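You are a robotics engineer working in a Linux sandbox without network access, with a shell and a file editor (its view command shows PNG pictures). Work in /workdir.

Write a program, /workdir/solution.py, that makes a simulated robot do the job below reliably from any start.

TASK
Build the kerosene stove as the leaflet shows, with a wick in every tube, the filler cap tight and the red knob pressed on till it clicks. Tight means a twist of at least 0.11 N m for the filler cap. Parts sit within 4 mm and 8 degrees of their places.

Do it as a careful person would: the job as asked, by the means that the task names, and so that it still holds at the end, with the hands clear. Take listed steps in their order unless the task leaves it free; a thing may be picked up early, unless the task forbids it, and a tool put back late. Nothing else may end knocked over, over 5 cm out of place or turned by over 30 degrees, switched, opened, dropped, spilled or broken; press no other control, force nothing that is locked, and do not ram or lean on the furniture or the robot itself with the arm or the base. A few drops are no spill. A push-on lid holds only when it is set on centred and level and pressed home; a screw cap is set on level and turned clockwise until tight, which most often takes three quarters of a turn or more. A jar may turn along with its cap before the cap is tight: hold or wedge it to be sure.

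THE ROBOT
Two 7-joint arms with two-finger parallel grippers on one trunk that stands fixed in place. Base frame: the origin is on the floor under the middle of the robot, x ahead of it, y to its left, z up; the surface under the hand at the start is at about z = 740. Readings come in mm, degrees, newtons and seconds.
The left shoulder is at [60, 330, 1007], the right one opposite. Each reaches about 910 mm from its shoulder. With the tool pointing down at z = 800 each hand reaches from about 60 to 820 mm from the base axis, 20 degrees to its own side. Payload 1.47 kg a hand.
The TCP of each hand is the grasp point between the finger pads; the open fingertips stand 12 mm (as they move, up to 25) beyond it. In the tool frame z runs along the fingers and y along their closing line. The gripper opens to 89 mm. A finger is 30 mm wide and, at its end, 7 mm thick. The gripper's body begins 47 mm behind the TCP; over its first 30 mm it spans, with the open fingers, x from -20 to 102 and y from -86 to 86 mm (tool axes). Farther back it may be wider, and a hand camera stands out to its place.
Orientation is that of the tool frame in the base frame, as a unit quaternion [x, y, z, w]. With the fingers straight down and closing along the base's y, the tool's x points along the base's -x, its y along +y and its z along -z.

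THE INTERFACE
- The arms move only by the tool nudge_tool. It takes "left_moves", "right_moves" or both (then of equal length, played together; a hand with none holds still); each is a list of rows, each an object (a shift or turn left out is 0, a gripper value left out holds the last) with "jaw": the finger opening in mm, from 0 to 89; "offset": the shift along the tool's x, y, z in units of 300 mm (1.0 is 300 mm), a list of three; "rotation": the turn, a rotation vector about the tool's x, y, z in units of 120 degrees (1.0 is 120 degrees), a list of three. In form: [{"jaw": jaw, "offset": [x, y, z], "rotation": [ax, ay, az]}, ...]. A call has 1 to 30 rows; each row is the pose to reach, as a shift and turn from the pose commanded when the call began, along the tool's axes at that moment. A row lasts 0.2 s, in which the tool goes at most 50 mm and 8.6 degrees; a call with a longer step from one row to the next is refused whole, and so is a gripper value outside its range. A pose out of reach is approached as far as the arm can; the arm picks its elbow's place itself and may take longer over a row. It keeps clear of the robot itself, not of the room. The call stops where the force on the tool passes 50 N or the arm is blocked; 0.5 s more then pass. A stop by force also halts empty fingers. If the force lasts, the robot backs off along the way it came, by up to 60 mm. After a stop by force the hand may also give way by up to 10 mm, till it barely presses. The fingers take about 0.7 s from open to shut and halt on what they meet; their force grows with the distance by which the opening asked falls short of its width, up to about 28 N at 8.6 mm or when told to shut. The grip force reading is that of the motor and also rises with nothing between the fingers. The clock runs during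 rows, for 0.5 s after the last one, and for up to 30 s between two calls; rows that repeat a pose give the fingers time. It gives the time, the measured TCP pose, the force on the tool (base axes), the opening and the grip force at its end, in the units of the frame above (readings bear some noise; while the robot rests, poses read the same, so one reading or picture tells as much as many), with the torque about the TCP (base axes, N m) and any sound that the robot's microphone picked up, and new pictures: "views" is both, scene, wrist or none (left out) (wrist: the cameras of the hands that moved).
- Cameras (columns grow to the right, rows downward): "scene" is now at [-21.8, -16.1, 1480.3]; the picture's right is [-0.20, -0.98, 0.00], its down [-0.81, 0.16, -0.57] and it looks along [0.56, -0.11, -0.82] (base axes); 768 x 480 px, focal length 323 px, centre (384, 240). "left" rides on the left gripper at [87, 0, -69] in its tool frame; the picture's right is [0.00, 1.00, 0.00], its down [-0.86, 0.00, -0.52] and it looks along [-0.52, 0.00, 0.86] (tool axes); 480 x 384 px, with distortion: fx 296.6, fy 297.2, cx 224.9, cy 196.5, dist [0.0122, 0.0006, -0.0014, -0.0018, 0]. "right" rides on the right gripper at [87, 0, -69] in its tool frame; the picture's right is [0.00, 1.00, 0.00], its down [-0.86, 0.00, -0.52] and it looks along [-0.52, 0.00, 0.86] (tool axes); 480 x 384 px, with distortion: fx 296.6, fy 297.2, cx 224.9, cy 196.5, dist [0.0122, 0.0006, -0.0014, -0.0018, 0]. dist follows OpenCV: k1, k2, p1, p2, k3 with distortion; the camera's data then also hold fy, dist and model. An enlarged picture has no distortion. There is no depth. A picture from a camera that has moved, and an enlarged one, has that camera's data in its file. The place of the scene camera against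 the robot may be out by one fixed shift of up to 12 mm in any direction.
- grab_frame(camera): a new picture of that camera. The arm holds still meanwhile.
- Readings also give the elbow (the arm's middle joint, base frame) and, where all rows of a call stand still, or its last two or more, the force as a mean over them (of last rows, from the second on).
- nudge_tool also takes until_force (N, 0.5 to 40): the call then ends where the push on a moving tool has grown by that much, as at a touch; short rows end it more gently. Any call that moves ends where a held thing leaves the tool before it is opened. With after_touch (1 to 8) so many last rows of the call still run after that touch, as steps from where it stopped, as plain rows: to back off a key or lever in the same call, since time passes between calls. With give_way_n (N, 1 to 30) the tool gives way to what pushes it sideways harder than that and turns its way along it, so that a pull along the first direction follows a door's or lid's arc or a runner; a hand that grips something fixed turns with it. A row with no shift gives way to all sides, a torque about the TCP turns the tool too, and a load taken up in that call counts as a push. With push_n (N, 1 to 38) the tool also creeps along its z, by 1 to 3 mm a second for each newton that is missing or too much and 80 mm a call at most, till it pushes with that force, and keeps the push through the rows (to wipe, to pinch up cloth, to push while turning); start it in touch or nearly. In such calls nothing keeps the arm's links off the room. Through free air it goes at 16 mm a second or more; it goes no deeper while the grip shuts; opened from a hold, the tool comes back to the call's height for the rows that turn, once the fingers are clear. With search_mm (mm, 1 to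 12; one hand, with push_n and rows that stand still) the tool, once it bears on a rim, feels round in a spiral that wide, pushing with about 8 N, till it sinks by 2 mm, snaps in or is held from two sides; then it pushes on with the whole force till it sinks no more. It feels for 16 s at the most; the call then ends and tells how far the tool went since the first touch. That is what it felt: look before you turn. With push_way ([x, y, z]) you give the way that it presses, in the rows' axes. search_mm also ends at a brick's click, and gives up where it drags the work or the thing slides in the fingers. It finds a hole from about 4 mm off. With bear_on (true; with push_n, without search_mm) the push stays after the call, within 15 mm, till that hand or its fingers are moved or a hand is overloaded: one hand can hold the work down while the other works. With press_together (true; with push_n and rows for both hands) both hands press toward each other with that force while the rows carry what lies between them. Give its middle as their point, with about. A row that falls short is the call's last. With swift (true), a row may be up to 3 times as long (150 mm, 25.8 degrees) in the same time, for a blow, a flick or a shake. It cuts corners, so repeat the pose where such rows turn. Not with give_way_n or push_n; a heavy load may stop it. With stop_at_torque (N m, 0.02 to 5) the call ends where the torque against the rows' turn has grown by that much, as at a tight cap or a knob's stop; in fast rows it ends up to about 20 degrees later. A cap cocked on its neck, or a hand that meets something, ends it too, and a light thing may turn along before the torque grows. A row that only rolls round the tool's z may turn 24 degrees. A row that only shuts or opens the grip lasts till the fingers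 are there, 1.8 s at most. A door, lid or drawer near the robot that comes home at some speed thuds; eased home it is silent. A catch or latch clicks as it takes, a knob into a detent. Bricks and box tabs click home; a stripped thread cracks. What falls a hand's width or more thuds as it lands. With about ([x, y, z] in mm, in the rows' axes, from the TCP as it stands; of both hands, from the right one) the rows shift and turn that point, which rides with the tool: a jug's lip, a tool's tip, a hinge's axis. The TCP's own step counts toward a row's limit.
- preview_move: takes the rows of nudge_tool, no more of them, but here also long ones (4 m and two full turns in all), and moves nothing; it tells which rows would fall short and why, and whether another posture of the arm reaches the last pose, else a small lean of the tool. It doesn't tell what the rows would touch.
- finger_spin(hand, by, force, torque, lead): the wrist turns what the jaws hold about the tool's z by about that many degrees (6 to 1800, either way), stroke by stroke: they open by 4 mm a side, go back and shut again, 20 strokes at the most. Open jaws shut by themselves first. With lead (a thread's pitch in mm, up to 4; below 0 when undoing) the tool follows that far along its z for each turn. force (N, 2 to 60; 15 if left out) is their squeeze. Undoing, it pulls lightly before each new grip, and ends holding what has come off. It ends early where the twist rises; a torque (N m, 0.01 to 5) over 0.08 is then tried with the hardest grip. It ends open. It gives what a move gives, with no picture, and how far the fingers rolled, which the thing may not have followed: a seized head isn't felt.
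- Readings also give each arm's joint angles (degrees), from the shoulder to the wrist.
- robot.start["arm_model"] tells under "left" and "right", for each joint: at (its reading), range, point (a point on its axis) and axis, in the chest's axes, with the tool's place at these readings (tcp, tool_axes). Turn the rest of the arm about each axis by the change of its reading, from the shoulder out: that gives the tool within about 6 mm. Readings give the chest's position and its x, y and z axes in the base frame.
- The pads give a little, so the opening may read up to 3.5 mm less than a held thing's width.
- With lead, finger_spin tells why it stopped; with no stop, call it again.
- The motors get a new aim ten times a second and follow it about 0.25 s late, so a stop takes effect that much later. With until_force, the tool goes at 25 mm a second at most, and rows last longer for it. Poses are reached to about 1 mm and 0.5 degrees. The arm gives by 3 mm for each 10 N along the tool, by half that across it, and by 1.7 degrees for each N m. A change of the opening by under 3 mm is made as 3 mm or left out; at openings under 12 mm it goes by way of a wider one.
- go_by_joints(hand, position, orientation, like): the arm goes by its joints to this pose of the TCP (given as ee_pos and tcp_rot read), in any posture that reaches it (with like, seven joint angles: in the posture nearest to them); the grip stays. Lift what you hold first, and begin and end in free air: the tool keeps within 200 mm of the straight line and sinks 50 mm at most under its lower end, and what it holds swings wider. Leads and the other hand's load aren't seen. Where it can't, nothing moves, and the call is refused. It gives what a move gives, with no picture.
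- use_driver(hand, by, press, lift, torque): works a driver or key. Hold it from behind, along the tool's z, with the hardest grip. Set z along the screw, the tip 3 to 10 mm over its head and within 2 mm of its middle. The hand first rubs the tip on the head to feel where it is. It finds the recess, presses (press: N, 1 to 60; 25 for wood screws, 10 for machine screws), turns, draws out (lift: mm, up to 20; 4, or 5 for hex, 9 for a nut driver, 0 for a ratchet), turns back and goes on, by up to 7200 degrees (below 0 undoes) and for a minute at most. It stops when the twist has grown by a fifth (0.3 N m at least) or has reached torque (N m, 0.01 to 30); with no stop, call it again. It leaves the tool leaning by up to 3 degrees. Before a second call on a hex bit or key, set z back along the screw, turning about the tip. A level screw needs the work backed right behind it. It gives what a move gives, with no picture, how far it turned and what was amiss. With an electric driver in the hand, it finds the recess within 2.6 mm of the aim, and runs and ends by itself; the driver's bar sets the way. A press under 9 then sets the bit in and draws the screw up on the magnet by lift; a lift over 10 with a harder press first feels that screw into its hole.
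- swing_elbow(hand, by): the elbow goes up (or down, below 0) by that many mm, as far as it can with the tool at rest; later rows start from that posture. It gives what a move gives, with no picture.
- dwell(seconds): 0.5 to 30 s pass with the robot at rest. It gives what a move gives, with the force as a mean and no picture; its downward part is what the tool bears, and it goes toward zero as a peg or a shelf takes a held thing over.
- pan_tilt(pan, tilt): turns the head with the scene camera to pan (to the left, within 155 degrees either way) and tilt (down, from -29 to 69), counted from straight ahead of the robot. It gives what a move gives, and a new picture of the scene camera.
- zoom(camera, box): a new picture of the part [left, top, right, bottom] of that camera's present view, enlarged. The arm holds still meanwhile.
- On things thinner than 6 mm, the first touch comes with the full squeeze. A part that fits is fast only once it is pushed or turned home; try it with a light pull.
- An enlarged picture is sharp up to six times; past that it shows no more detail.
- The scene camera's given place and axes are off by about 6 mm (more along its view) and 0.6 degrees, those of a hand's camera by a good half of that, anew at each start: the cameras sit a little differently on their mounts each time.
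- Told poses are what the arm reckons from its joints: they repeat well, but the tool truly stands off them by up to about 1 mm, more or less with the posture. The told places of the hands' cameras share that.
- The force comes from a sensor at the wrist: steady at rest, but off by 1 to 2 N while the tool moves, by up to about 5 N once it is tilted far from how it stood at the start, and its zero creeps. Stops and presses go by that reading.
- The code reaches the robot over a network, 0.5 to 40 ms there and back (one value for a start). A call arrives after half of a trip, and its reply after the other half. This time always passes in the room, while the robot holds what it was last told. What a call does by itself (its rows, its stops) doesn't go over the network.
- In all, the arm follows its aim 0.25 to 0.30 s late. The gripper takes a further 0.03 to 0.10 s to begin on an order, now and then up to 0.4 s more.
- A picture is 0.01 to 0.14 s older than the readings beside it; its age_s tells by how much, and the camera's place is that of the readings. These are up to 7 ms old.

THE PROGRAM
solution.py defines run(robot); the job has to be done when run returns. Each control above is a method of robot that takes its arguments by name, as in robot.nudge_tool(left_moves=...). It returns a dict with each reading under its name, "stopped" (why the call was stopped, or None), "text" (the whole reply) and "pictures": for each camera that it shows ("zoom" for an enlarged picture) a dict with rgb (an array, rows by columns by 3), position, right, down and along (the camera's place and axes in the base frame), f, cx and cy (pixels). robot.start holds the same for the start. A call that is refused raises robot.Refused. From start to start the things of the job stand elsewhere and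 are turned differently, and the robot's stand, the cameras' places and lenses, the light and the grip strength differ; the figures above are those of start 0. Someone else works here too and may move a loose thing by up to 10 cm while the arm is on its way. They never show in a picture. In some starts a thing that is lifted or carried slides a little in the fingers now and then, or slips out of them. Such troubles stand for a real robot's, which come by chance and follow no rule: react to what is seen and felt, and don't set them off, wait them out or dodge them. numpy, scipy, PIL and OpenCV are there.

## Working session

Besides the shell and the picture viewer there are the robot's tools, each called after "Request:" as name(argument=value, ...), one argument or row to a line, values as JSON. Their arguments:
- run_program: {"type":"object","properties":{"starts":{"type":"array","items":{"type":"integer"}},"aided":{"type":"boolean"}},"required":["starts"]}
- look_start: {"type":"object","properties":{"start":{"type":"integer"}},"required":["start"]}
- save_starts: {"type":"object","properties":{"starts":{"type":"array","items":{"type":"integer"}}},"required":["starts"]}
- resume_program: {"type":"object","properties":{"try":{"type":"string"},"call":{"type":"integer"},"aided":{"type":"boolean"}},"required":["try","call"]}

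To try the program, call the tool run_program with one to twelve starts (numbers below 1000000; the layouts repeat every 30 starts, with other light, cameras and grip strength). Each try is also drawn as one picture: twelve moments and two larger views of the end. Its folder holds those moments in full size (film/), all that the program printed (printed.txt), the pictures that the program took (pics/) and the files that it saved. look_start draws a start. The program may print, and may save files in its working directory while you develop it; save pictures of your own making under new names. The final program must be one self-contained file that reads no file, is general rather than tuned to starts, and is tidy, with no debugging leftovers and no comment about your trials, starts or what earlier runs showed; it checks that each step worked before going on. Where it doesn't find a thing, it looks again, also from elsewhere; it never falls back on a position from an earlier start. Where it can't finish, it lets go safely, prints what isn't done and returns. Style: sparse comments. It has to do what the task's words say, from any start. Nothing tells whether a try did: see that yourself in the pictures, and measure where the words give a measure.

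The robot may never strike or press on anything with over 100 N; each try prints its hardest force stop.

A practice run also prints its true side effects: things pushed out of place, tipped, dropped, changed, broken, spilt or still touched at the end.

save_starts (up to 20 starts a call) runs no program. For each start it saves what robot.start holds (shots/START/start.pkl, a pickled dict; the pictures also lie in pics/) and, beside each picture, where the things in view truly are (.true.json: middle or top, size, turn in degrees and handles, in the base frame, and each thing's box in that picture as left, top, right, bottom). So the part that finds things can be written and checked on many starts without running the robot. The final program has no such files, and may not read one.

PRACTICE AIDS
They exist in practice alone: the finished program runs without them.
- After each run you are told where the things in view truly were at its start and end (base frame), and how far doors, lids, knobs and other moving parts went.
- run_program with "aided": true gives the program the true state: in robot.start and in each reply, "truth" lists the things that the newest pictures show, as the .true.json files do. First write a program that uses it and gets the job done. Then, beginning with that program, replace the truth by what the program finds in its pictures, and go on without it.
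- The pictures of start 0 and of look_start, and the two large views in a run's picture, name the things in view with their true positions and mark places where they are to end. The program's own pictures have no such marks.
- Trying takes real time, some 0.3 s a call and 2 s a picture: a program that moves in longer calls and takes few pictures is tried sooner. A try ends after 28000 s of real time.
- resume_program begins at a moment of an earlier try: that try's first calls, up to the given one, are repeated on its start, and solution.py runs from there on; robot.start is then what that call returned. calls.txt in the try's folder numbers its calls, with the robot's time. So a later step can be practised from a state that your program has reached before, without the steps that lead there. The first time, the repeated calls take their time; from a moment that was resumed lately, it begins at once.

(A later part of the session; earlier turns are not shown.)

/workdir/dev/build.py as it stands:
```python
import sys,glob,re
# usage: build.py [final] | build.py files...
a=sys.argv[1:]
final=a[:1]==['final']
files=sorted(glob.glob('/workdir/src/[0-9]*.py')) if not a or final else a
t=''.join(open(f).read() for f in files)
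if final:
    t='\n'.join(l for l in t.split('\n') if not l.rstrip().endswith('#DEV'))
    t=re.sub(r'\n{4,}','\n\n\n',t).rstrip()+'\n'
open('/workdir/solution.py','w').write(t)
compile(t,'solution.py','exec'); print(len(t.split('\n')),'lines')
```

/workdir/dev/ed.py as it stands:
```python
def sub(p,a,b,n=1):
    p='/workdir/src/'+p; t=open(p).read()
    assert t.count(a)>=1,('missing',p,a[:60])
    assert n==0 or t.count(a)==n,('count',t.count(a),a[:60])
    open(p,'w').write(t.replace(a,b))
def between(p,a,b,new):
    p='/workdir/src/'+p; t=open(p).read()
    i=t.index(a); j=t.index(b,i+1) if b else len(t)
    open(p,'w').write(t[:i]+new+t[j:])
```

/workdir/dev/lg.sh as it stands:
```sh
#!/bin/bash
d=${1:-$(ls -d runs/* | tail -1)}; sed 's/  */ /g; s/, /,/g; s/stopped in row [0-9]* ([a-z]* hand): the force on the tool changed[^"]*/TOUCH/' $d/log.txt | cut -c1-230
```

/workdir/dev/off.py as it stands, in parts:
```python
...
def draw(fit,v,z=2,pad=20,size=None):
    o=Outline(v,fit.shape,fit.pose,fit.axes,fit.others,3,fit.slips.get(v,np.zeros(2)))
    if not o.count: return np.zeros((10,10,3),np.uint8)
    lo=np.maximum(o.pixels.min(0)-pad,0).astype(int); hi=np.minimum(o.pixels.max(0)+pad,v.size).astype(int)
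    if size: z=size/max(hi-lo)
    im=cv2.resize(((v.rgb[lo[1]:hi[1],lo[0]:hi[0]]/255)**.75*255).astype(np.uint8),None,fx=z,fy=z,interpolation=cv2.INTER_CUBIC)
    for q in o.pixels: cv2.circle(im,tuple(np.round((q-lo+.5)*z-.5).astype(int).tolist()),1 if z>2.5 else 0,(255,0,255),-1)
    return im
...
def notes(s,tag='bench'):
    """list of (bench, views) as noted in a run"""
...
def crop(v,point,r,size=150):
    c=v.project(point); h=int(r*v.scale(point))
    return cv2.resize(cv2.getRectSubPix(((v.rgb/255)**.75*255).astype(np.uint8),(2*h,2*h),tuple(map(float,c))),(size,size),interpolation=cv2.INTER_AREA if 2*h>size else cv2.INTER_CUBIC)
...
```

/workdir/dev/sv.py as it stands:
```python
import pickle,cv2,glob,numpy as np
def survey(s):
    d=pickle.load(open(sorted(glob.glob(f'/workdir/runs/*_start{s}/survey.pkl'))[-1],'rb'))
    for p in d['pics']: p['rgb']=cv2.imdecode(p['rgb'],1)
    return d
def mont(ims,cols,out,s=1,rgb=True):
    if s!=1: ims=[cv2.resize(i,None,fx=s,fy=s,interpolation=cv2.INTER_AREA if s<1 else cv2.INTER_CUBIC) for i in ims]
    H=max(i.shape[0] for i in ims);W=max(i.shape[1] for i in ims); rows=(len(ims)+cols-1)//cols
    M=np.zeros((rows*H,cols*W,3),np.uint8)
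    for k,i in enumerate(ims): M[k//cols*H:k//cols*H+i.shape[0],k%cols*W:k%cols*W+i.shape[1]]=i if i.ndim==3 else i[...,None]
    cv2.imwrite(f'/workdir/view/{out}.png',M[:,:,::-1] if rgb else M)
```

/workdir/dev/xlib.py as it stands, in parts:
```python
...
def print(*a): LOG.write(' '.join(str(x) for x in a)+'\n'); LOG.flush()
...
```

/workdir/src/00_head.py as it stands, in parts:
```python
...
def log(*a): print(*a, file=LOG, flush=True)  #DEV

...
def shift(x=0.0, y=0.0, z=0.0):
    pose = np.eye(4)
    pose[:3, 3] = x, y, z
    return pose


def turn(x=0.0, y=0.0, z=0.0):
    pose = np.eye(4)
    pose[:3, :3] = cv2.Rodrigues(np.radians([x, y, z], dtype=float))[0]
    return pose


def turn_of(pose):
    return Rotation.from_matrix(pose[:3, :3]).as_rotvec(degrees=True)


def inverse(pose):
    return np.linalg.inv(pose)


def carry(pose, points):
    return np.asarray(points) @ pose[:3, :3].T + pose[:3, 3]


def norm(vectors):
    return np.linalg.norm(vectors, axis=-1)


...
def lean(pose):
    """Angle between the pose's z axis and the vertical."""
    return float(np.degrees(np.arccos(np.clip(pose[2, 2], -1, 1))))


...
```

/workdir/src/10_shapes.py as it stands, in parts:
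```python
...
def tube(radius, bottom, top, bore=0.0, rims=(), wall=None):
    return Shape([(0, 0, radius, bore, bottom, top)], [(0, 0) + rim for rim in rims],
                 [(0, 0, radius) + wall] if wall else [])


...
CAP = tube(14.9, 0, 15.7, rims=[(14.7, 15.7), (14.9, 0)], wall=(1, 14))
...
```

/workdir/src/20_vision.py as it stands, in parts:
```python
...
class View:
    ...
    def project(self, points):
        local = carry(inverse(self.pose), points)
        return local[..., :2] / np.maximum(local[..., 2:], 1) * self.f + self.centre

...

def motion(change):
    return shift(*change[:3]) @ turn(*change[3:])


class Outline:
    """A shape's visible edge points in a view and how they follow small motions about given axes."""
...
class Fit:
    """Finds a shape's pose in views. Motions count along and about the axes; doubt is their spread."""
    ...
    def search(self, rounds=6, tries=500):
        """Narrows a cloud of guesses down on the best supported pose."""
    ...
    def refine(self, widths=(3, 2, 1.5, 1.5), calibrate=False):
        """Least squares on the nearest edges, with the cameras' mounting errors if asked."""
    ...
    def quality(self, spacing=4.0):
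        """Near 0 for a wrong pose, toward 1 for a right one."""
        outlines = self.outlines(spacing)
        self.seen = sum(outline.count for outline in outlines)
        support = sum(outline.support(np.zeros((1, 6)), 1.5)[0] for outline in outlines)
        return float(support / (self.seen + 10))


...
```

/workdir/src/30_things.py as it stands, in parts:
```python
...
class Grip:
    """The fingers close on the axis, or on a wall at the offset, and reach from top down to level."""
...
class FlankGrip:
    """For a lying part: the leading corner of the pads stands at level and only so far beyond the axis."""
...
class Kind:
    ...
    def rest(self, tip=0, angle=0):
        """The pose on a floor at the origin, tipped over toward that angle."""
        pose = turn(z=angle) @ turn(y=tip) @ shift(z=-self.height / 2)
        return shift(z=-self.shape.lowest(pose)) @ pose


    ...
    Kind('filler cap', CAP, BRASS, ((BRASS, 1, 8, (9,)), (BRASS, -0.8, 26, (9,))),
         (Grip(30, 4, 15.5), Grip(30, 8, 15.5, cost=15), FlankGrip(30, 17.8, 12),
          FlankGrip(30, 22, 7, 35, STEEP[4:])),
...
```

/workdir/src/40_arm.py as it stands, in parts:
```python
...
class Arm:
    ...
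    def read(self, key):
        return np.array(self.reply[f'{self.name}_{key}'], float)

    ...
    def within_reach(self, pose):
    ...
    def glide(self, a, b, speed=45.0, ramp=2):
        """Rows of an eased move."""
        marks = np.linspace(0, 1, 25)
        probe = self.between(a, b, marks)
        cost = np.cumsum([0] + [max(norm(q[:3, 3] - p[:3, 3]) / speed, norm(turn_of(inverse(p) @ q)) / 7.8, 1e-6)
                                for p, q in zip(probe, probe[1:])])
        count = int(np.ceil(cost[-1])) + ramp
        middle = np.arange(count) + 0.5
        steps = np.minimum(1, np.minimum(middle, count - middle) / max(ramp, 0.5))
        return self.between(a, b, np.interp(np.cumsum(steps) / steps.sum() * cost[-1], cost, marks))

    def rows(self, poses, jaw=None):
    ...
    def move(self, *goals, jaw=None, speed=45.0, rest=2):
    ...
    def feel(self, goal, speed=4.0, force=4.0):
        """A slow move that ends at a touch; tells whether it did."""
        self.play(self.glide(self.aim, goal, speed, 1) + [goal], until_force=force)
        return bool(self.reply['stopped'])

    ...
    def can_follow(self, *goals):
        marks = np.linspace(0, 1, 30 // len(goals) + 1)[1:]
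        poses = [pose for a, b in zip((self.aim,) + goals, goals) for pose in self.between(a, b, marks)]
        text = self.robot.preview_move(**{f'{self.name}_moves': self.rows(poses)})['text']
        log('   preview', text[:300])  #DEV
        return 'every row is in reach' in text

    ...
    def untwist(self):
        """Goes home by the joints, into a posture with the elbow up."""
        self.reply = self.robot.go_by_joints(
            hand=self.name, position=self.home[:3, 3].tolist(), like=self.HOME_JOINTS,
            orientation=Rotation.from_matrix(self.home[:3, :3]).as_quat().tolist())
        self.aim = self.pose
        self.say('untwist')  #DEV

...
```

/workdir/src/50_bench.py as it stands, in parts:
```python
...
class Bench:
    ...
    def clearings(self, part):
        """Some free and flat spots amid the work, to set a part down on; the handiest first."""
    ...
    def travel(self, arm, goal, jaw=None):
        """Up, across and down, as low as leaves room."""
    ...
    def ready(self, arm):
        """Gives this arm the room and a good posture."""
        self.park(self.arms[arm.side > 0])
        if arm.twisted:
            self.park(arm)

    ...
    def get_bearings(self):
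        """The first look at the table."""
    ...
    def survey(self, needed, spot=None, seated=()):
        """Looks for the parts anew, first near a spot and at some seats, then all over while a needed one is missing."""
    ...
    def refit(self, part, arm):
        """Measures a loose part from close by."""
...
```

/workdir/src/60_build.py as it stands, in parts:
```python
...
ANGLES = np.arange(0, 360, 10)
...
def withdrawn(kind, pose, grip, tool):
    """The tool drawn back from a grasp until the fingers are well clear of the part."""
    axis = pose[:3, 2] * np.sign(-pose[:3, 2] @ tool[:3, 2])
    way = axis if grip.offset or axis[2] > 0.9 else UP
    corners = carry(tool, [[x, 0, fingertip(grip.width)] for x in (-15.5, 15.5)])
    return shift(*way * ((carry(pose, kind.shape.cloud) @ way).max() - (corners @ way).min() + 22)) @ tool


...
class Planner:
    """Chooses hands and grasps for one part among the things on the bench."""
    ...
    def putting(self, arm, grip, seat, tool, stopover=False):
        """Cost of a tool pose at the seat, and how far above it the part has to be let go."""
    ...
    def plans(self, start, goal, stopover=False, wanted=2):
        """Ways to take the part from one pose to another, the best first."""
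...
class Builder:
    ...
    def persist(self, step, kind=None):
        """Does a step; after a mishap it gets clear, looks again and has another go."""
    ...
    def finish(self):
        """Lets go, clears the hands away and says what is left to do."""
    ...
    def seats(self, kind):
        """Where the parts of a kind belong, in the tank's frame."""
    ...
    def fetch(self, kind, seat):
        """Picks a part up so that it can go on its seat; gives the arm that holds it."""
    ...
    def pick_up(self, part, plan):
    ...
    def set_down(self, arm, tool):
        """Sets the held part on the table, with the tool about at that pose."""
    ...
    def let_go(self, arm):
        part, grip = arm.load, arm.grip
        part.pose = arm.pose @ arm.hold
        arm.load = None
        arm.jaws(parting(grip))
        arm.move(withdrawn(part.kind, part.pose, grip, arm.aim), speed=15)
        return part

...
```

View /workdir/view/a.png

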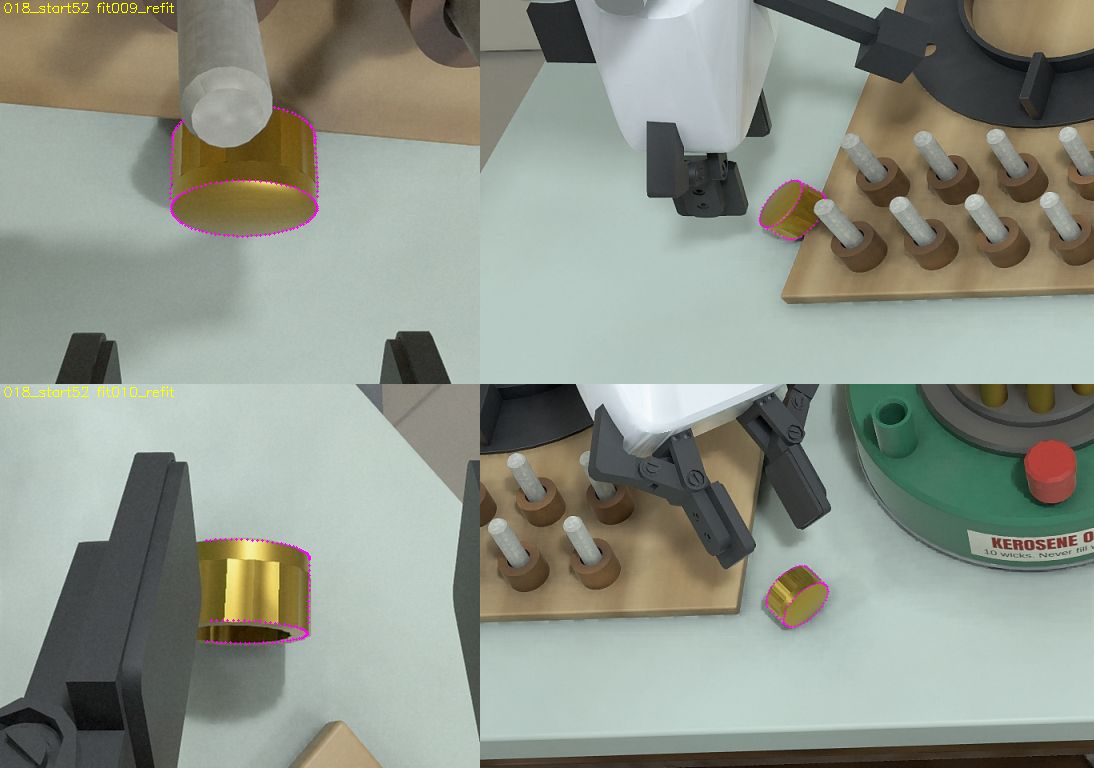

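```bash
cd /workdir && cat > dev/t15.py <<'E'
exec(open('dev/off.py').read())
ims=[]
for b,vs in notes('018_start72','close'):
    k=[p for p in b.loose if p.kind.name=='filler cap'][0]
    if norm(vs[0].project(k.middle)-vs[0].size/2)>100: continue
    print([ (v.eye-k.middle).round() for v in vs])
    for pose in (k.pose, shift(*k.pose[:2,3],740)):
        f=Fit(CAP,pose,pose@shift(z=8),[3,3,1,1,1,0],vs).refine((6,4,3,2))
        print(f.pose[:3,3],f.quality(),[s.round(1) for s in f.slips.values()])
        for v in vs:
            im=draw(f,v,size=240); o=np.zeros((242,242,3),np.uint8); o[:im.shape[0],:im.shape[1]]=im; ims.append(o)
M=np.vstack([np.hstack(ims[i:i+4]) for i in range(0,len(ims),4)])
cv2.imwrite('view/a.png',M[...,::-1])
E
python3 dev/t15.py
```

```text
[array([-162.,   81.,  361.]), array([135., 125., 360.]), array([  74., -167.,  359.]), array([-454.,   36.,  734.])]
[430.96 -32.03 746.33] 0.6905482068632747 [array([-1. , -1.7]), array([ 0.7, -1.7]), array([-0.1, -1.9]), array([0.6, 2.3])]
[431.07 -32.41 745.01] 0.7800430375046111 [array([-0.6, -1.4]), array([ 0.3, -1.4]), array([-0.3, -2.1]), array([0.2, 1.6])]
```

View /workdir/view/a.png

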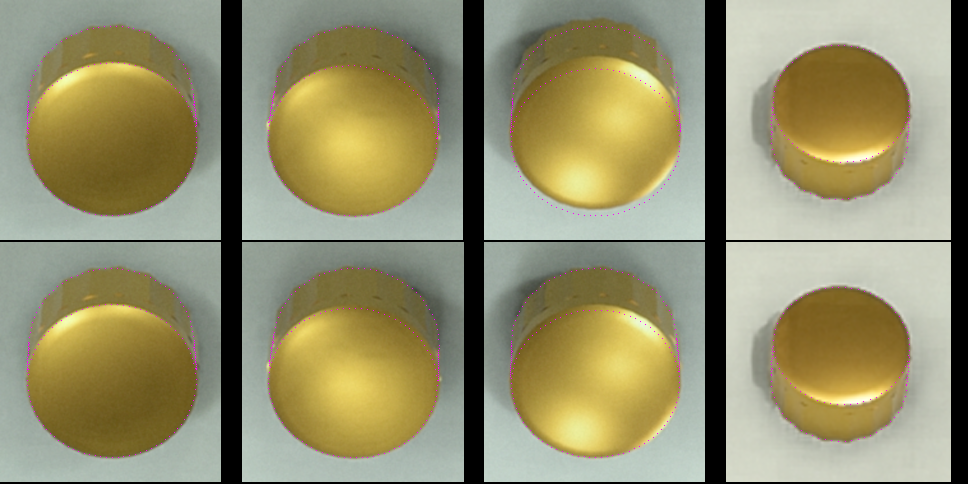

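```bash
cd /workdir && cat > dev/t15.py <<'E'
exec(open('dev/off.py').read())
for run in ('018_start72','017_start72','017_start69','016_start69'):
  for b,vs in notes(run,'close'):
    k=[p for p in b.loose if p.kind.name=='filler cap'][0]
    if norm(vs[0].project(k.middle)-vs[0].size/2)>100: continue
    for r0,r1,h in ((14.9,14.7,15.7),(15,15,15.7),(15.1,15,16),(15.2,15,16),(15.2,15.1,16),(15.3,15.1,15.5)):
        sh=tube(15, 0, h, rims=[(r1, h), (r0, 0)], wall=(1, 14))
        pose=shift(*k.pose[:2,3],742)
        f=Fit(sh,pose,pose@shift(z=8),[3,3,4,14,14,0],vs).search().refine()
        print(run,r0,r1,h,f.pose[:3,3],round(lean(f.pose),1),round(f.quality(),2),np.mean(list(f.slips.values())[:3],0))
E
python3 dev/t15.py
```

```text
018_start72 14.9 14.7 15.7 [430.94 -32.49 746.33] 2.0 0.79 [-0.13 -2.21]
018_start72 15 15 15.7 [431.24 -32.65 742.36] 0.4 0.83 [-0.21 -0.59]
018_start72 15.1 15 16 [431.25 -32.7  741.42] 0.4 0.83 [-0.22 -0.26]
018_start72 15.2 15 16 [431.25 -32.71 740.99] 0.5 0.83 [-0.22 -0.05]
018_start72 15.2 15.1 16 [431.25 -32.78 739.  ] 0.2 0.83 [-0.24  0.83]
018_start72 15.3 15.1 15.5 [431.22 -32.76 739.78] 0.2 0.83 [-0.23  0.7 ]
017_start72 14.9 14.7 15.7 [431.1  -32.59 749.28] 0.4 0.8 [ 0.06 -1.02]
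017_start72 15 15 15.7 [430.83 -32.56 741.69] 0.1 0.83 [0.01 0.51]
017_start72 15.1 15 16 [430.86 -32.53 741.17] 0.2 0.82 [0.01 0.57]
017_start72 15.2 15 16 [430.9  -32.45 741.03] 0.3 0.82 [0.01 0.61]
017_start72 15.2 15.1 16 [430.95 -32.5  739.13] 0.2 0.82 [-0.    0.98]
017_start72 15.3 15.1 15.5 [431.24 -32.28 739.62] 0.9 0.82 [0.   0.99]
017_start69 14.9 14.7 15.7 [557.26  -1.52 750.33] 0.1 0.81 [-0.28 -1.63]
017_start69 15 15 15.7 [557.53  -1.7  742.87] 0.4 0.84 [-0.3  -0.11]
017_start69 15.1 15 16 [557.4   -1.66 742.45] 0.2 0.83 [-0.29 -0.08]
017_start69 15.2 15 16 [557.53  -1.63 742.37] 0.3 0.83 [-0.3  -0.05]
017_start69 15.2 15.1 16 [557.52  -1.55 740.02] 0.2 0.84 [-0.28  0.43]
017_start69 15.3 15.1 15.5 [557.56  -1.69 740.59] 0.4 0.83 [-0.29  0.41]
016_start69 14.9 14.7 15.7 [557.35  -1.83 750.47] 0.1 0.81 [-0.29 -1.6 ]
016_start69 15 15 15.7 [557.37  -1.99 742.86] 0.1 0.84 [-0.3  -0.05]
016_start69 15.1 15 16 [557.31  -2.06 742.44] 0.3 0.84 [-0.3  -0.02]
016_start69 15.2 15 16 [557.48  -2.02 742.3 ] 0.2 0.83 [-0.31  0.03]
016_start69 15.2 15.1 16 [557.51  -1.96 740.09] 0.1 0.84 [-0.29  0.47]
016_start69 15.3 15.1 15.5 [557.46  -2.02 740.6 ] 0.2 0.83 [-0.3   0.47]
```

```bash
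cd /workdir && python3 - <<'E'
import sys; sys.path.insert(0,'dev')
from ed import *
between('10_shapes.py','CAP = ','WICK = ','''CAP = tube(15.1, 0, 16, rims=[(15.05, 16), (15.2, 0)], wall=(1, 14))
CAP_HOLE = tube(15.1, 0, 16, rims=[(11.8, 0)])
''')
sub('30_things.py','Grip(30, 4, 15.5), Grip(30, 8, 15.5, cost=15), FlankGrip(30, 17.8, 12)','Grip(30, 4, 16), Grip(30, 8, 16, cost=15), FlankGrip(30, 18, 12)')
E
cat > dev/p_capflip.py <<'E'


def run(robot):
    b = Builder(robot); bench = b.bench
    for arm in bench.arms:
        arm.move(arm.within_reach(shift(z=max(0, 1130 - arm.aim[2, 3])) @ arm.aim))
        arm.untwist()
    bench.get_bearings()
    cap = next(p for p in bench.loose if p.kind.name == 'filler cap'); kind = cap.kind
    b.part = cap
    pl = Planner(bench, cap); spot = bench.clearings(cap)[0]
    plan = min((p for r in [kind.rest(90, a) for a in range(0, 360, 45)] for p in pl.plans(cap.pose, shift(*spot) @ r, True, 1)), key=lambda p: p.cost)
    arm = plan.arm; bench.ready(arm)
    bench.travel(arm, withdrawn(kind, cap.pose, plan.grip, cap.pose @ plan.take), plan.opening)
    bench.refit(cap, arm); b.pick_up(cap, plan); b.set_down(arm, plan.put)
    cap.pose = cap.pose @ kind.flip
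    arm = b.fetch(kind, bench.tank.pose @ b.seats(kind)[0])
    pl = Planner(bench, cap); spot = bench.clearings(cap)[0]
    tools = [shift(*spot) @ turn(z=a) @ inverse(arm.hold) for a in ANGLES]
    tool = min(tools, key=lambda t: pl.putting(arm, arm.grip, shift(*spot), shift(z=14) @ t, True)[0])
    bench.travel(arm, shift(z=45) @ tool); arm.feel(tool, 3); b.let_go(arm)
    log('#### upside down now')
    bench.survey([kind], spot)
    b.persist(functools.partial(b.mount, kind), kind)
    b.persist(b.tighten, kind)
    b.finish()
E
python3 dev/build.py src/*.py dev/p_capflip.py
```

```text
2066 lines
```

Request:
run_program(
  starts=[72,66],
)

```text
start 72: the program crashed; ended at 237 s after 94 calls; force stops 0; side effects: stove filler is still touched; picture: runs/019_start72/film.png
truly, at the start (base frame, mm): stove tank middle [615.0, 10.0, 790.0], turned -90.0 degrees; wick middle [463.0, 399.0, 776.0], turned -87.0 degrees; wick middle [465.0, 359.0, 776.0], turned -87.0 degrees; wick middle [466.0, 319.0, 776.0], turned -87.0 degrees; wick middle [468.0, 279.0, 776.0], turned -87.0 degrees; wick middle [470.0, 239.0, 776.0], turned -87.0 degrees; wick middle [505.0, 401.0, 776.0], turned -87.0 degrees; wick middle [507.0, 361.0, 776.0], turned -87.0 degrees; wick middle [508.0, 321.0, 776.0], turned -87.0 degrees; wick middle [510.0, 281.0, 776.0], turned -87.0 degrees; wick middle [512.0, 241.0, 776.0], turned -87.0 degrees; inner sleeve middle [739.0, -183.0, 791.0], turned -17.0 degrees; outer sleeve middle [428.0, -278.0, 799.0], turned 105.0 degrees; heat shield middle [767.0, -341.0, 804.0], turned 61.0 degrees; flame spreader middle [604.0, -193.0, 762.0], turned -89.0 degrees; stove leg middle [441.0, -186.0, 818.0], turned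 -89.0 degrees
truly, at the end (base frame, mm): stove tank middle [615.0, 10.0, 790.0], turned -90.0 degrees; wick middle [463.0, 399.0, 776.0], turned -87.0 degrees; wick middle [465.0, 359.0, 776.0], turned -87.0 degrees; wick middle [466.0, 319.0, 776.0], turned -87.0 degrees; wick middle [468.0, 279.0, 776.0], turned -87.0 degrees; wick middle [470.0, 239.0, 776.0], turned -87.0 degrees; wick middle [505.0, 401.0, 776.0], turned -87.0 degrees; wick middle [507.0, 361.0, 776.0], turned -87.0 degrees; wick middle [508.0, 321.0, 776.0], turned -87.0 degrees; wick middle [510.0, 281.0, 776.0], turned -87.0 degrees; wick middle [512.0, 241.0, 776.0], turned -87.0 degrees; inner sleeve middle [739.0, -183.0, 791.0], turned -17.0 degrees; outer sleeve middle [428.0, -278.0, 799.0], turned 105.0 degrees; heat shield middle [767.0, -341.0, 804.0], turned 61.0 degrees; flame spreader middle [604.0, -193.0, 762.0], turned -89.0 degrees; stove leg middle [441.0, -186.0, 818.0], turned -89.0 degrees
Traceback (most recent call last):
  File "solution.py", line 2060, in run
    bench.travel(arm, shift(z=45) @ tool); arm.feel(tool, 3); b.let_go(arm)
    ~~~~~~~~~~~~^^^^^^^^^^^^^^^^^^^^^^^^^
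  File "solution.py", line 1247, in travel
    arm.move(*way[1:] or [goal], jaw=jaw)
    ~~~~~~~~^^^^^^^^^^^^^^^^^^^^^^^^^^^^^
  File "solution.py", line 1086, in move
    stop = self.play(poses + [goals[-1]] * rest, jaw)
  File "solution.py", line 1053, in play
    self.reply = self.robot.nudge_tool(**{f'{self.name}_moves': self.rows(part, jaw)}, **options)
                 ~~~~~~~~~~~~~~~~~~~~~^^^^^^^^^^^^^^^^^^^^^^^^^^^^^^^^^^^^^^^^^^^^^^^^^^^^^^^^^^^
Refused: row 21 steps farther than a row can; nothing moved

start 66: the program crashed; ended at 194 s after 74 calls; force stops 0; side effects: stove filler is still touched; picture: runs/019_start66/film.png
truly, at the start (base frame, mm): stove tank middle [473.0, -38.0, 790.0], turned 83.0 degrees; wick middle [295.0, 355.0, 776.0], turned -90.0 degrees; wick middle [295.0, 315.0, 776.0], turned -90.0 degrees; wick middle [295.0, 275.0, 776.0], turned -90.0 degrees; wick middle [295.0, 235.0, 776.0], turned -90.0 degrees; wick middle [295.0, 195.0, 776.0], turned -90.0 degrees; wick middle [337.0, 355.0, 776.0], turned -90.0 degrees; wick middle [337.0, 315.0, 776.0], turned -90.0 degrees; wick middle [337.0, 275.0, 776.0], turned -90.0 degrees; wick middle [337.0, 235.0, 776.0], turned -90.0 degrees; wick middle [337.0, 195.0, 776.0], turned -90.0 degrees; inner sleeve middle [670.0, -224.0, 782.0], turned -69.0 degrees; outer sleeve middle [305.0, -404.0, 799.0], turned 28.0 degrees; heat shield middle [544.0, -420.0, 806.0], turned 148.0 degrees; flame spreader middle [463.0, -240.0, 762.0], turned -90.0 degrees; stove leg middle [300.0, -230.0, 818.0], turned -90.0 degrees
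truly, at the end (base frame, mm): stove tank middle [473.0, -38.0, 790.0], turned 83.0 degrees; wick middle [295.0, 355.0, 776.0], turned -90.0 degrees; wick middle [295.0, 315.0, 776.0], turned -90.0 degrees; wick middle [295.0, 275.0, 776.0], turned -90.0 degrees; wick middle [295.0, 235.0, 776.0], turned -90.0 degrees; wick middle [295.0, 195.0, 776.0], turned -90.0 degrees; wick middle [337.0, 355.0, 776.0], turned -90.0 degrees; wick middle [337.0, 315.0, 776.0], turned -90.0 degrees; wick middle [337.0, 275.0, 776.0], turned -90.0 degrees; wick middle [337.0, 235.0, 776.0], turned -90.0 degrees; wick middle [337.0, 195.0, 776.0], turned -90.0 degrees; inner sleeve middle [670.0, -224.0, 782.0], turned -69.0 degrees; outer sleeve middle [305.0, -404.0, 799.0], turned 28.0 degrees; heat shield middle [544.0, -420.0, 806.0], turned 148.0 degrees; flame spreader middle [463.0, -240.0, 762.0], turned -90.0 degrees; stove leg middle [300.0, -230.0, 818.0], turned -90.0 degrees
Traceback (most recent call last):
  File "solution.py", line 2054, in run
    bench.refit(cap, arm); b.pick_up(cap, plan); b.set_down(arm, plan.put)
                                                 ~~~~~~~~~~^^^^^^^^^^^^^^^
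  File "solution.py", line 1828, in set_down
    self.bench.travel(arm, shift(z=45) @ tool)
    ~~~~~~~~~~~~~~~~~^^^^^^^^^^^^^^^^^^^^^^^^^
  File "solution.py", line 1247, in travel
    arm.move(*way[1:] or [goal], jaw=jaw)
    ~~~~~~~~^^^^^^^^^^^^^^^^^^^^^^^^^^^^^
  File "solution.py", line 1088, in move
    raise Trouble(stop)
<run_path>.Trouble: out of reach
```

```bash
cd /workdir && for s in 72 66; do echo; tail -9 runs/019_start$s/log.txt | sed 's/  */ /g; s/, /,/g' | cut -c1-420; done
```

```text
 play30 t 225.6 r [429.9,105.4,820.6] y-67 l37 F [-0.1,-0.3,-0.2] Tz -0.06 w 45.6 q [-5,39,49,112,13,34,-87] b26 
 play6 t 227.4 r [432.8,103.1,820.0] y-45 l37 F [-0.3,-0.2,-0.1] Tz -0.06 w 45.6 q [-3,46,49,101,4,50,-100] b39 
 elbow 32 t 228.6 r [432.1,103.4,820.5] y-45 l37 F [-0.2,-0.1,0.1] Tz -0.03 w 45.6 q [16,36,25,100,27,54,-115] b39 
 fit2 refit q 0.60 [('r',166,0.76),('s',85,0.28)] at [417.34 119.22 755.04] d [-1.27 1.47 -0.06] rot [-0. -0. -1.] lean 90.0 sd [0.43 0.43 0.18 0.1 0.1 ]
 play3 t 230.4 r [431.6,104.0,820.4] y-46 l37 F [-0.1,-0.2,-0.3] Tz -0.03 w 45.6 q [16,36,25,100,28,53,-115] b39 
 play12 t 233.3 r [431.4,104.3,771.3] y-46 l37 F [-0.3,-0.2,-0.1] Tz -0.04 w 45.6 q [16,42,24,100,27,48,-117] b35 
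 play3 t 234.9 r [431.4,104.3,771.2] y-46 l37 F [-0.2,-0.1,0.2] Tz -0.03 w 30.8 q [16,42,24,100,27,48,-117] b35 
 play5 t 236.5 r [431.8,103.7,816.7] y-46 l37 F [-0.1,-0.3,-0.2] Tz -0.04 w 30.8 q [15,36,25,101,27,53,-114] b38 
 travel right at 817 back 0 to [427.85 127.69 805.11]

 travel left at 1150 back 0 to [541.78 137.78 816.94]
 play21 t 182.4 l [540.9,138.8,816.5] y-90 l31 F [0.0,-0.1,-0.8] Tz 0.0 w 45.6 q [22,20,-10,121,52,44,62] b25 
 fit1 refit q 0.78 [('l',169,0.85),('s',101,0.67)] at [541.33 125.17 748.95] d [-0.69 1.04 -1.36] rot [-0.1 0.2 -0. ] lean 0.0 sd [0.4 0.23 0.18 0.09 0.09]
 play3 t 184.2 l [541.2,139.5,815.0] y-90 l31 F [0.1,-0.1,-1.0] Tz 0.0 w 45.6 q [21,20,-10,121,52,44,62] b25 
 play10 t 186.8 l [540.5,138.9,779.2] y-90 l31 F [0.0,-0.2,-0.9] Tz 0.01 w 45.6 q [20,25,-8,120,56,42,57] b21 
 play3 t 188.2 l [540.6,139.0,779.5] y-90 l31 F [0.2,-0.3,-0.6] Tz 0.01 w 30.4 q [20,25,-8,120,56,42,57] b21 
 play5 t 189.8 l [540.6,139.2,824.8] y-90 l31 F [0.1,-0.2,-1.2] Tz -0.01 w 30.4 q [21,19,-10,121,51,45,63] b26 
 travel left at 905 back 0 to [ 266.41 -134.46 813.78]
 play26 t 194.4 l [282.2,-118.7,904.4] y-132 l53 F [-2.0,0.0,0.8] Tz -0.17 w 30.4 q [76,35,7,86,-41,98,141] b53 ['left hand out of reach,approached as far as the arm can: row 18 (row 18: the arm would meet the other arm; short by 15.0 mm and 4.0 degrees)']
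```

```bash
cd /workdir && python3 - <<'E'
import sys; sys.path.insert(0,'dev')
from ed import *
sub('00_head.py','''def carry(pose''','''def row_count(a, b, speed):
    """How many rows the step from a to b is worth, at that many mm a row."""
    return max(norm(b[:3, 3] - a[:3, 3]) / speed, norm(turn_of(inverse(a) @ b)) / 7.8, 1e-6)


def carry(pose''')
between('40_arm.py','        cost = np.cumsum([0]','        count = int(np.ceil','''        cost = np.cumsum([0] + [row_count(p, q, speed) for p, q in zip(probe, probe[1:])])
''')
sub('40_arm.py','''        return self.between(a, b, np.interp(np.cumsum(steps) / steps.sum() * cost[-1], cost, marks))
''','''        poses = [a]
        for pose in self.between(a, b, np.interp(np.cumsum(steps) / steps.sum() * cost[-1], cost, marks)):
            last, parts = poses[-1], int(row_count(poses[-1], pose, 45) / 1.08) + 1
            step = inverse(last) @ pose
            poses += [last @ motion(np.r_[step[:3, 3], turn_of(step)] * (i + 1) / parts) for i in range(parts)]
        return poses[1:]
''')
sub('20_vision.py','''def motion(change):
    return shift(*change[:3]) @ turn(*change[3:])


''','')
sub('00_head.py','''def turn_of(pose)''','''def motion(change):
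    return shift(*change[:3]) @ turn(*change[3:])


def turn_of(pose)''')
t=open('dev/p_capflip.py').read()
t=t.replace("""    plan = min((p for r in [kind.rest(90, a) for a in range(0, 360, 45)] for p in pl.plans(cap.pose, shift(*spot) @ r, True, 1)), key=lambda p: p.cost)
""","""    plan = next(p for p in sorted((p for r in [kind.rest(90, a) for a in range(0, 360, 45)] for p in pl.plans(cap.pose, shift(*spot) @ r, True, 1)), key=lambda p: p.cost) if p.arm.can_follow(cap.pose @ p.take, shift(z=90) @ p.put, p.put))
""")
open('dev/p_capflip.py','w').write(t)
E
python3 dev/build.py src/*.py dev/p_capflip.py
```

```text
2075 lines
```

Request:
run_program(
  starts=[72,66],
)

```text
start 72: the program crashed; ended at 240 s after 94 calls; force stops 0; side effects: stove filler is still touched; picture: runs/020_start72/film.png
truly, at the start (base frame, mm): stove tank middle [615.0, 10.0, 790.0], turned -90.0 degrees; wick middle [463.0, 399.0, 776.0], turned -87.0 degrees; wick middle [465.0, 359.0, 776.0], turned -87.0 degrees; wick middle [466.0, 319.0, 776.0], turned -87.0 degrees; wick middle [468.0, 279.0, 776.0], turned -87.0 degrees; wick middle [470.0, 239.0, 776.0], turned -87.0 degrees; wick middle [505.0, 401.0, 776.0], turned -87.0 degrees; wick middle [507.0, 361.0, 776.0], turned -87.0 degrees; wick middle [508.0, 321.0, 776.0], turned -87.0 degrees; wick middle [510.0, 281.0, 776.0], turned -87.0 degrees; wick middle [512.0, 241.0, 776.0], turned -87.0 degrees; inner sleeve middle [739.0, -183.0, 791.0], turned -17.0 degrees; outer sleeve middle [428.0, -278.0, 799.0], turned 105.0 degrees; heat shield middle [767.0, -341.0, 804.0], turned 61.0 degrees; flame spreader middle [604.0, -193.0, 762.0], turned -89.0 degrees; stove leg middle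 [441.0, -186.0, 818.0], turned -89.0 degrees
truly, at the end (base frame, mm): stove tank middle [615.0, 10.0, 790.0], turned -90.0 degrees; wick middle [463.0, 399.0, 776.0], turned -87.0 degrees; wick middle [465.0, 359.0, 776.0], turned -87.0 degrees; wick middle [466.0, 319.0, 776.0], turned -87.0 degrees; wick middle [468.0, 279.0, 776.0], turned -87.0 degrees; wick middle [470.0, 239.0, 776.0], turned -87.0 degrees; wick middle [505.0, 401.0, 776.0], turned -87.0 degrees; wick middle [507.0, 361.0, 776.0], turned -87.0 degrees; wick middle [508.0, 321.0, 776.0], turned -87.0 degrees; wick middle [510.0, 281.0, 776.0], turned -87.0 degrees; wick middle [512.0, 241.0, 776.0], turned -87.0 degrees; inner sleeve middle [739.0, -183.0, 791.0], turned -17.0 degrees; outer sleeve middle [428.0, -278.0, 799.0], turned 105.0 degrees; heat shield middle [767.0, -341.0, 804.0], turned 61.0 degrees; flame spreader middle [604.0, -193.0, 762.0], turned -89.0 degrees; stove leg middle [441.0, -186.0, 818.0], turned -89.0 degrees
Traceback (most recent call last):
  File "solution.py", line 2069, in run
    bench.travel(arm, shift(z=45) @ tool); arm.feel(tool, 3); b.let_go(arm)
    ~~~~~~~~~~~~^^^^^^^^^^^^^^^^^^^^^^^^^
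  File "solution.py", line 1256, in travel
    arm.move(*way[1:] or [goal], jaw=jaw)
    ~~~~~~~~^^^^^^^^^^^^^^^^^^^^^^^^^^^^^
  File "solution.py", line 1097, in move
    raise Trouble(stop)
<run_path>.Trouble: out of reach

start 66: the program ran to its end; ended at 541 s after 212 calls; force stops 0; side effects: none; picture: runs/020_start66/film.png
truly, at the start (base frame, mm): stove tank middle [473.0, -38.0, 790.0], turned 83.0 degrees; wick middle [295.0, 355.0, 776.0], turned -90.0 degrees; wick middle [295.0, 315.0, 776.0], turned -90.0 degrees; wick middle [295.0, 275.0, 776.0], turned -90.0 degrees; wick middle [295.0, 235.0, 776.0], turned -90.0 degrees; wick middle [295.0, 195.0, 776.0], turned -90.0 degrees; wick middle [337.0, 355.0, 776.0], turned -90.0 degrees; wick middle [337.0, 315.0, 776.0], turned -90.0 degrees; wick middle [337.0, 275.0, 776.0], turned -90.0 degrees; wick middle [337.0, 235.0, 776.0], turned -90.0 degrees; wick middle [337.0, 195.0, 776.0], turned -90.0 degrees; inner sleeve middle [670.0, -224.0, 782.0], turned -69.0 degrees; outer sleeve middle [305.0, -404.0, 799.0], turned 28.0 degrees; heat shield middle [544.0, -420.0, 806.0], turned 148.0 degrees; flame spreader middle [463.0, -240.0, 762.0], turned -90.0 degrees; stove leg middle [300.0, -230.0, 818.0], turned -90.0 degrees
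truly, at the end (base frame, mm): stove tank middle [473.0, -37.0, 790.0], turned 83.0 degrees; wick middle [295.0, 355.0, 776.0], turned -90.0 degrees; wick middle [295.0, 315.0, 776.0], turned -90.0 degrees; wick middle [295.0, 275.0, 776.0], turned -90.0 degrees; wick middle [295.0, 235.0, 776.0], turned -90.0 degrees; wick middle [295.0, 195.0, 776.0], turned -90.0 degrees; wick middle [337.0, 355.0, 776.0], turned -90.0 degrees; wick middle [337.0, 315.0, 776.0], turned -90.0 degrees; wick middle [337.0, 275.0, 776.0], turned -90.0 degrees; wick middle [337.0, 235.0, 776.0], turned -90.0 degrees; wick middle [337.0, 195.0, 776.0], turned -90.0 degrees; inner sleeve middle [670.0, -224.0, 782.0], turned -69.0 degrees; outer sleeve middle [305.0, -404.0, 799.0], turned 28.0 degrees; heat shield middle [544.0, -420.0, 806.0], turned 148.0 degrees; flame spreader middle [463.0, -240.0, 762.0], turned -90.0 degrees; stove leg middle [300.0, -230.0, 818.0], turned -90.0 degrees
Not done: 1 x red knob, 10 x wick, 1 x inner sleeve, 1 x flame spreader, 1 x outer sleeve, 1 x heat shield, 3 x leg, 1 x pot ring.
```

```bash
cd /workdir && tail -4 runs/020_start72/log.txt | sed 's/  */ /g; s/, /,/g' | cut -c1-420;  bash dev/lg.sh runs/020_start66 | sed -n '/#### upside/,$p' | grep -v 'play\|travel\|elbow\|untwist\|tank q\|near\|settle' | cut -c1-170; python3 - <<'E'
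exec(open('dev/off.py').read())
b,vs=list(notes('020_start66','close'))[-1]
k=[p for p in b.loose if p.kind.name=='filler cap'][0]
cv2.imwrite('view/a.png',np.hstack([crop(v,k.middle,24,200) for v in vs])[...,::-1])
E
```

```text
 play3 t 233.0 r [431.5,102.2,771.4] y-45 l37 F [-0.1,-0.4,0.1] Tz -0.03 w 30.8 q [19,41,21,100,29,50,-119] b36 
 play5 t 234.6 r [431.7,102.8,816.4] y-45 l37 F [-0.3,-0.4,-0.3] Tz -0.07 w 30.8 q [18,36,22,100,29,54,-116] b39 
 travel right at 817 back 0 to [427.89 127.6 805.11]
 play24 t 239.7 r [385.3,74.7,804.6] y-100 l53 F [0.0,0.1,0.1] Tz -0.01 w 30.8 q [62,80,-8,21,-12,127,-26] b49 ['right hand out of reach,approached as far as the arm can: row 21 (row 21: the arm is stretched; short by 27.0 mm and 0.0 degrees)']
#### upside down now
 ways [(np.float64(1.08),0.87,179),(0.87,0.87,1),(0.87,0.87,1),(np.float64(0.76),0.73,140),(0.75,0.75,24)]
filler cap [(0.88,0.87)]
noted bench mem ['VmHWM:\t 415748 kB\n']
 ways [(np.float64(0.91),0.83,180),(np.float64(0.91),0.83,180),(0.82,0.82,0),(0.39,0.39,58),(0.39,0.39,46)]
noted close mem ['VmHWM:\t 415784 kB\n']
 examined q 0.83
 filler cap [ 281.57 -116.5 749.67] lean 179.9 axis [ 0. -0. -1.]
==== filler cap go 0 t 325 cpu 79
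plan filler cap cost 95.1 left slant 31 59 wind 223 246 open 46 level 18 stopover True cpu 109
 preview every row is in reach
 fit3 refit q 0.80 [('l',168,0.76),('s',132,0.84)] at [ 280.87 -116.48 756.07] d [-0.69 0.01 -1.6 ] rot [0.1 0.1 0. ] lean 180.0 sd [0.24 0.4 0.18 0.09 0.09]
plan filler cap cost 44.8 right slant 30 60 wind 318 286 open 46 level 18 stopover False cpu 115
 preview every row is in reach
 fit4 refit q 0.83 [('r',166,0.82),('s',133,0.84)] at [ 274.05 -119.67 755.1 ] d [-0.22 -0.91 0. ] rot [-0. -0.1 0.2] lean 89.9 sd [0.39 0.49 0.18 0.1 0.09]
spin cost 13.6 rise 0.0 spin 325
 fit7 held q 0.72 [('r',93,0.76)] at [438.01 46.82 828.94] d [ 2.13 -1.36 2.92] rot [-0.4 -0.1 -0. ] lean 0.5 sd [0.55 0.16 0.22 0.28 0.38]
 fit10 held q 0.76 [('r',96,0.8)] at [437.26 49.1 826.57] d [0.13 0.05 0.37] rot [-0.1 0.2 0. ] lean 0.1 sd [0.5 0.15 0.21 0.27 0.37]
lowered to 1.0 blocked False
 fit13 seated q 0.65 [('r',110,0.68)] at [436.28 49.18 807.4 ] d [-0.21 -0.65 -3.6 ] rot [ 0.2 -1. 0. ] lean 1.1 sd [0.59 0.28 0.15 0.4 0.4 ]
==== filler cap go 0 t 436 cpu 119
stroke right 11.999983501262506 317.2718749567614 150
 twist 0.121
 twist 0.121
 twist 0.139
 twist 0.122
 twist 0.173
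 twist 0.169
 twist 0.161
 twist 0.190
 fit18 seated q 0.71 [('r',105,0.71),('s',94,0.71)] at [436.52 49.14 801.11] d [ 0.11 -0.87 -0.89] rot [ 0.3 -0.3 0. ] lean 0.4 sd [0.17 0.29 0.31 0.44 0.44]
```

View /workdir/view/a.png

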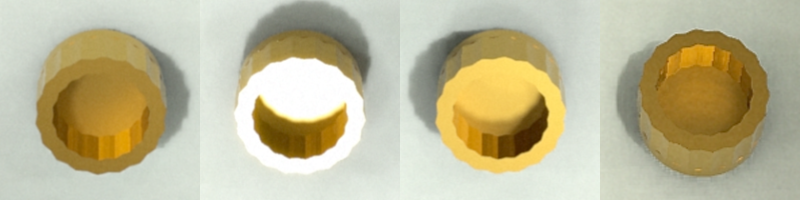

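```bash
cd /workdir && python3 dev/build.py
```

```text
2049 lines
```

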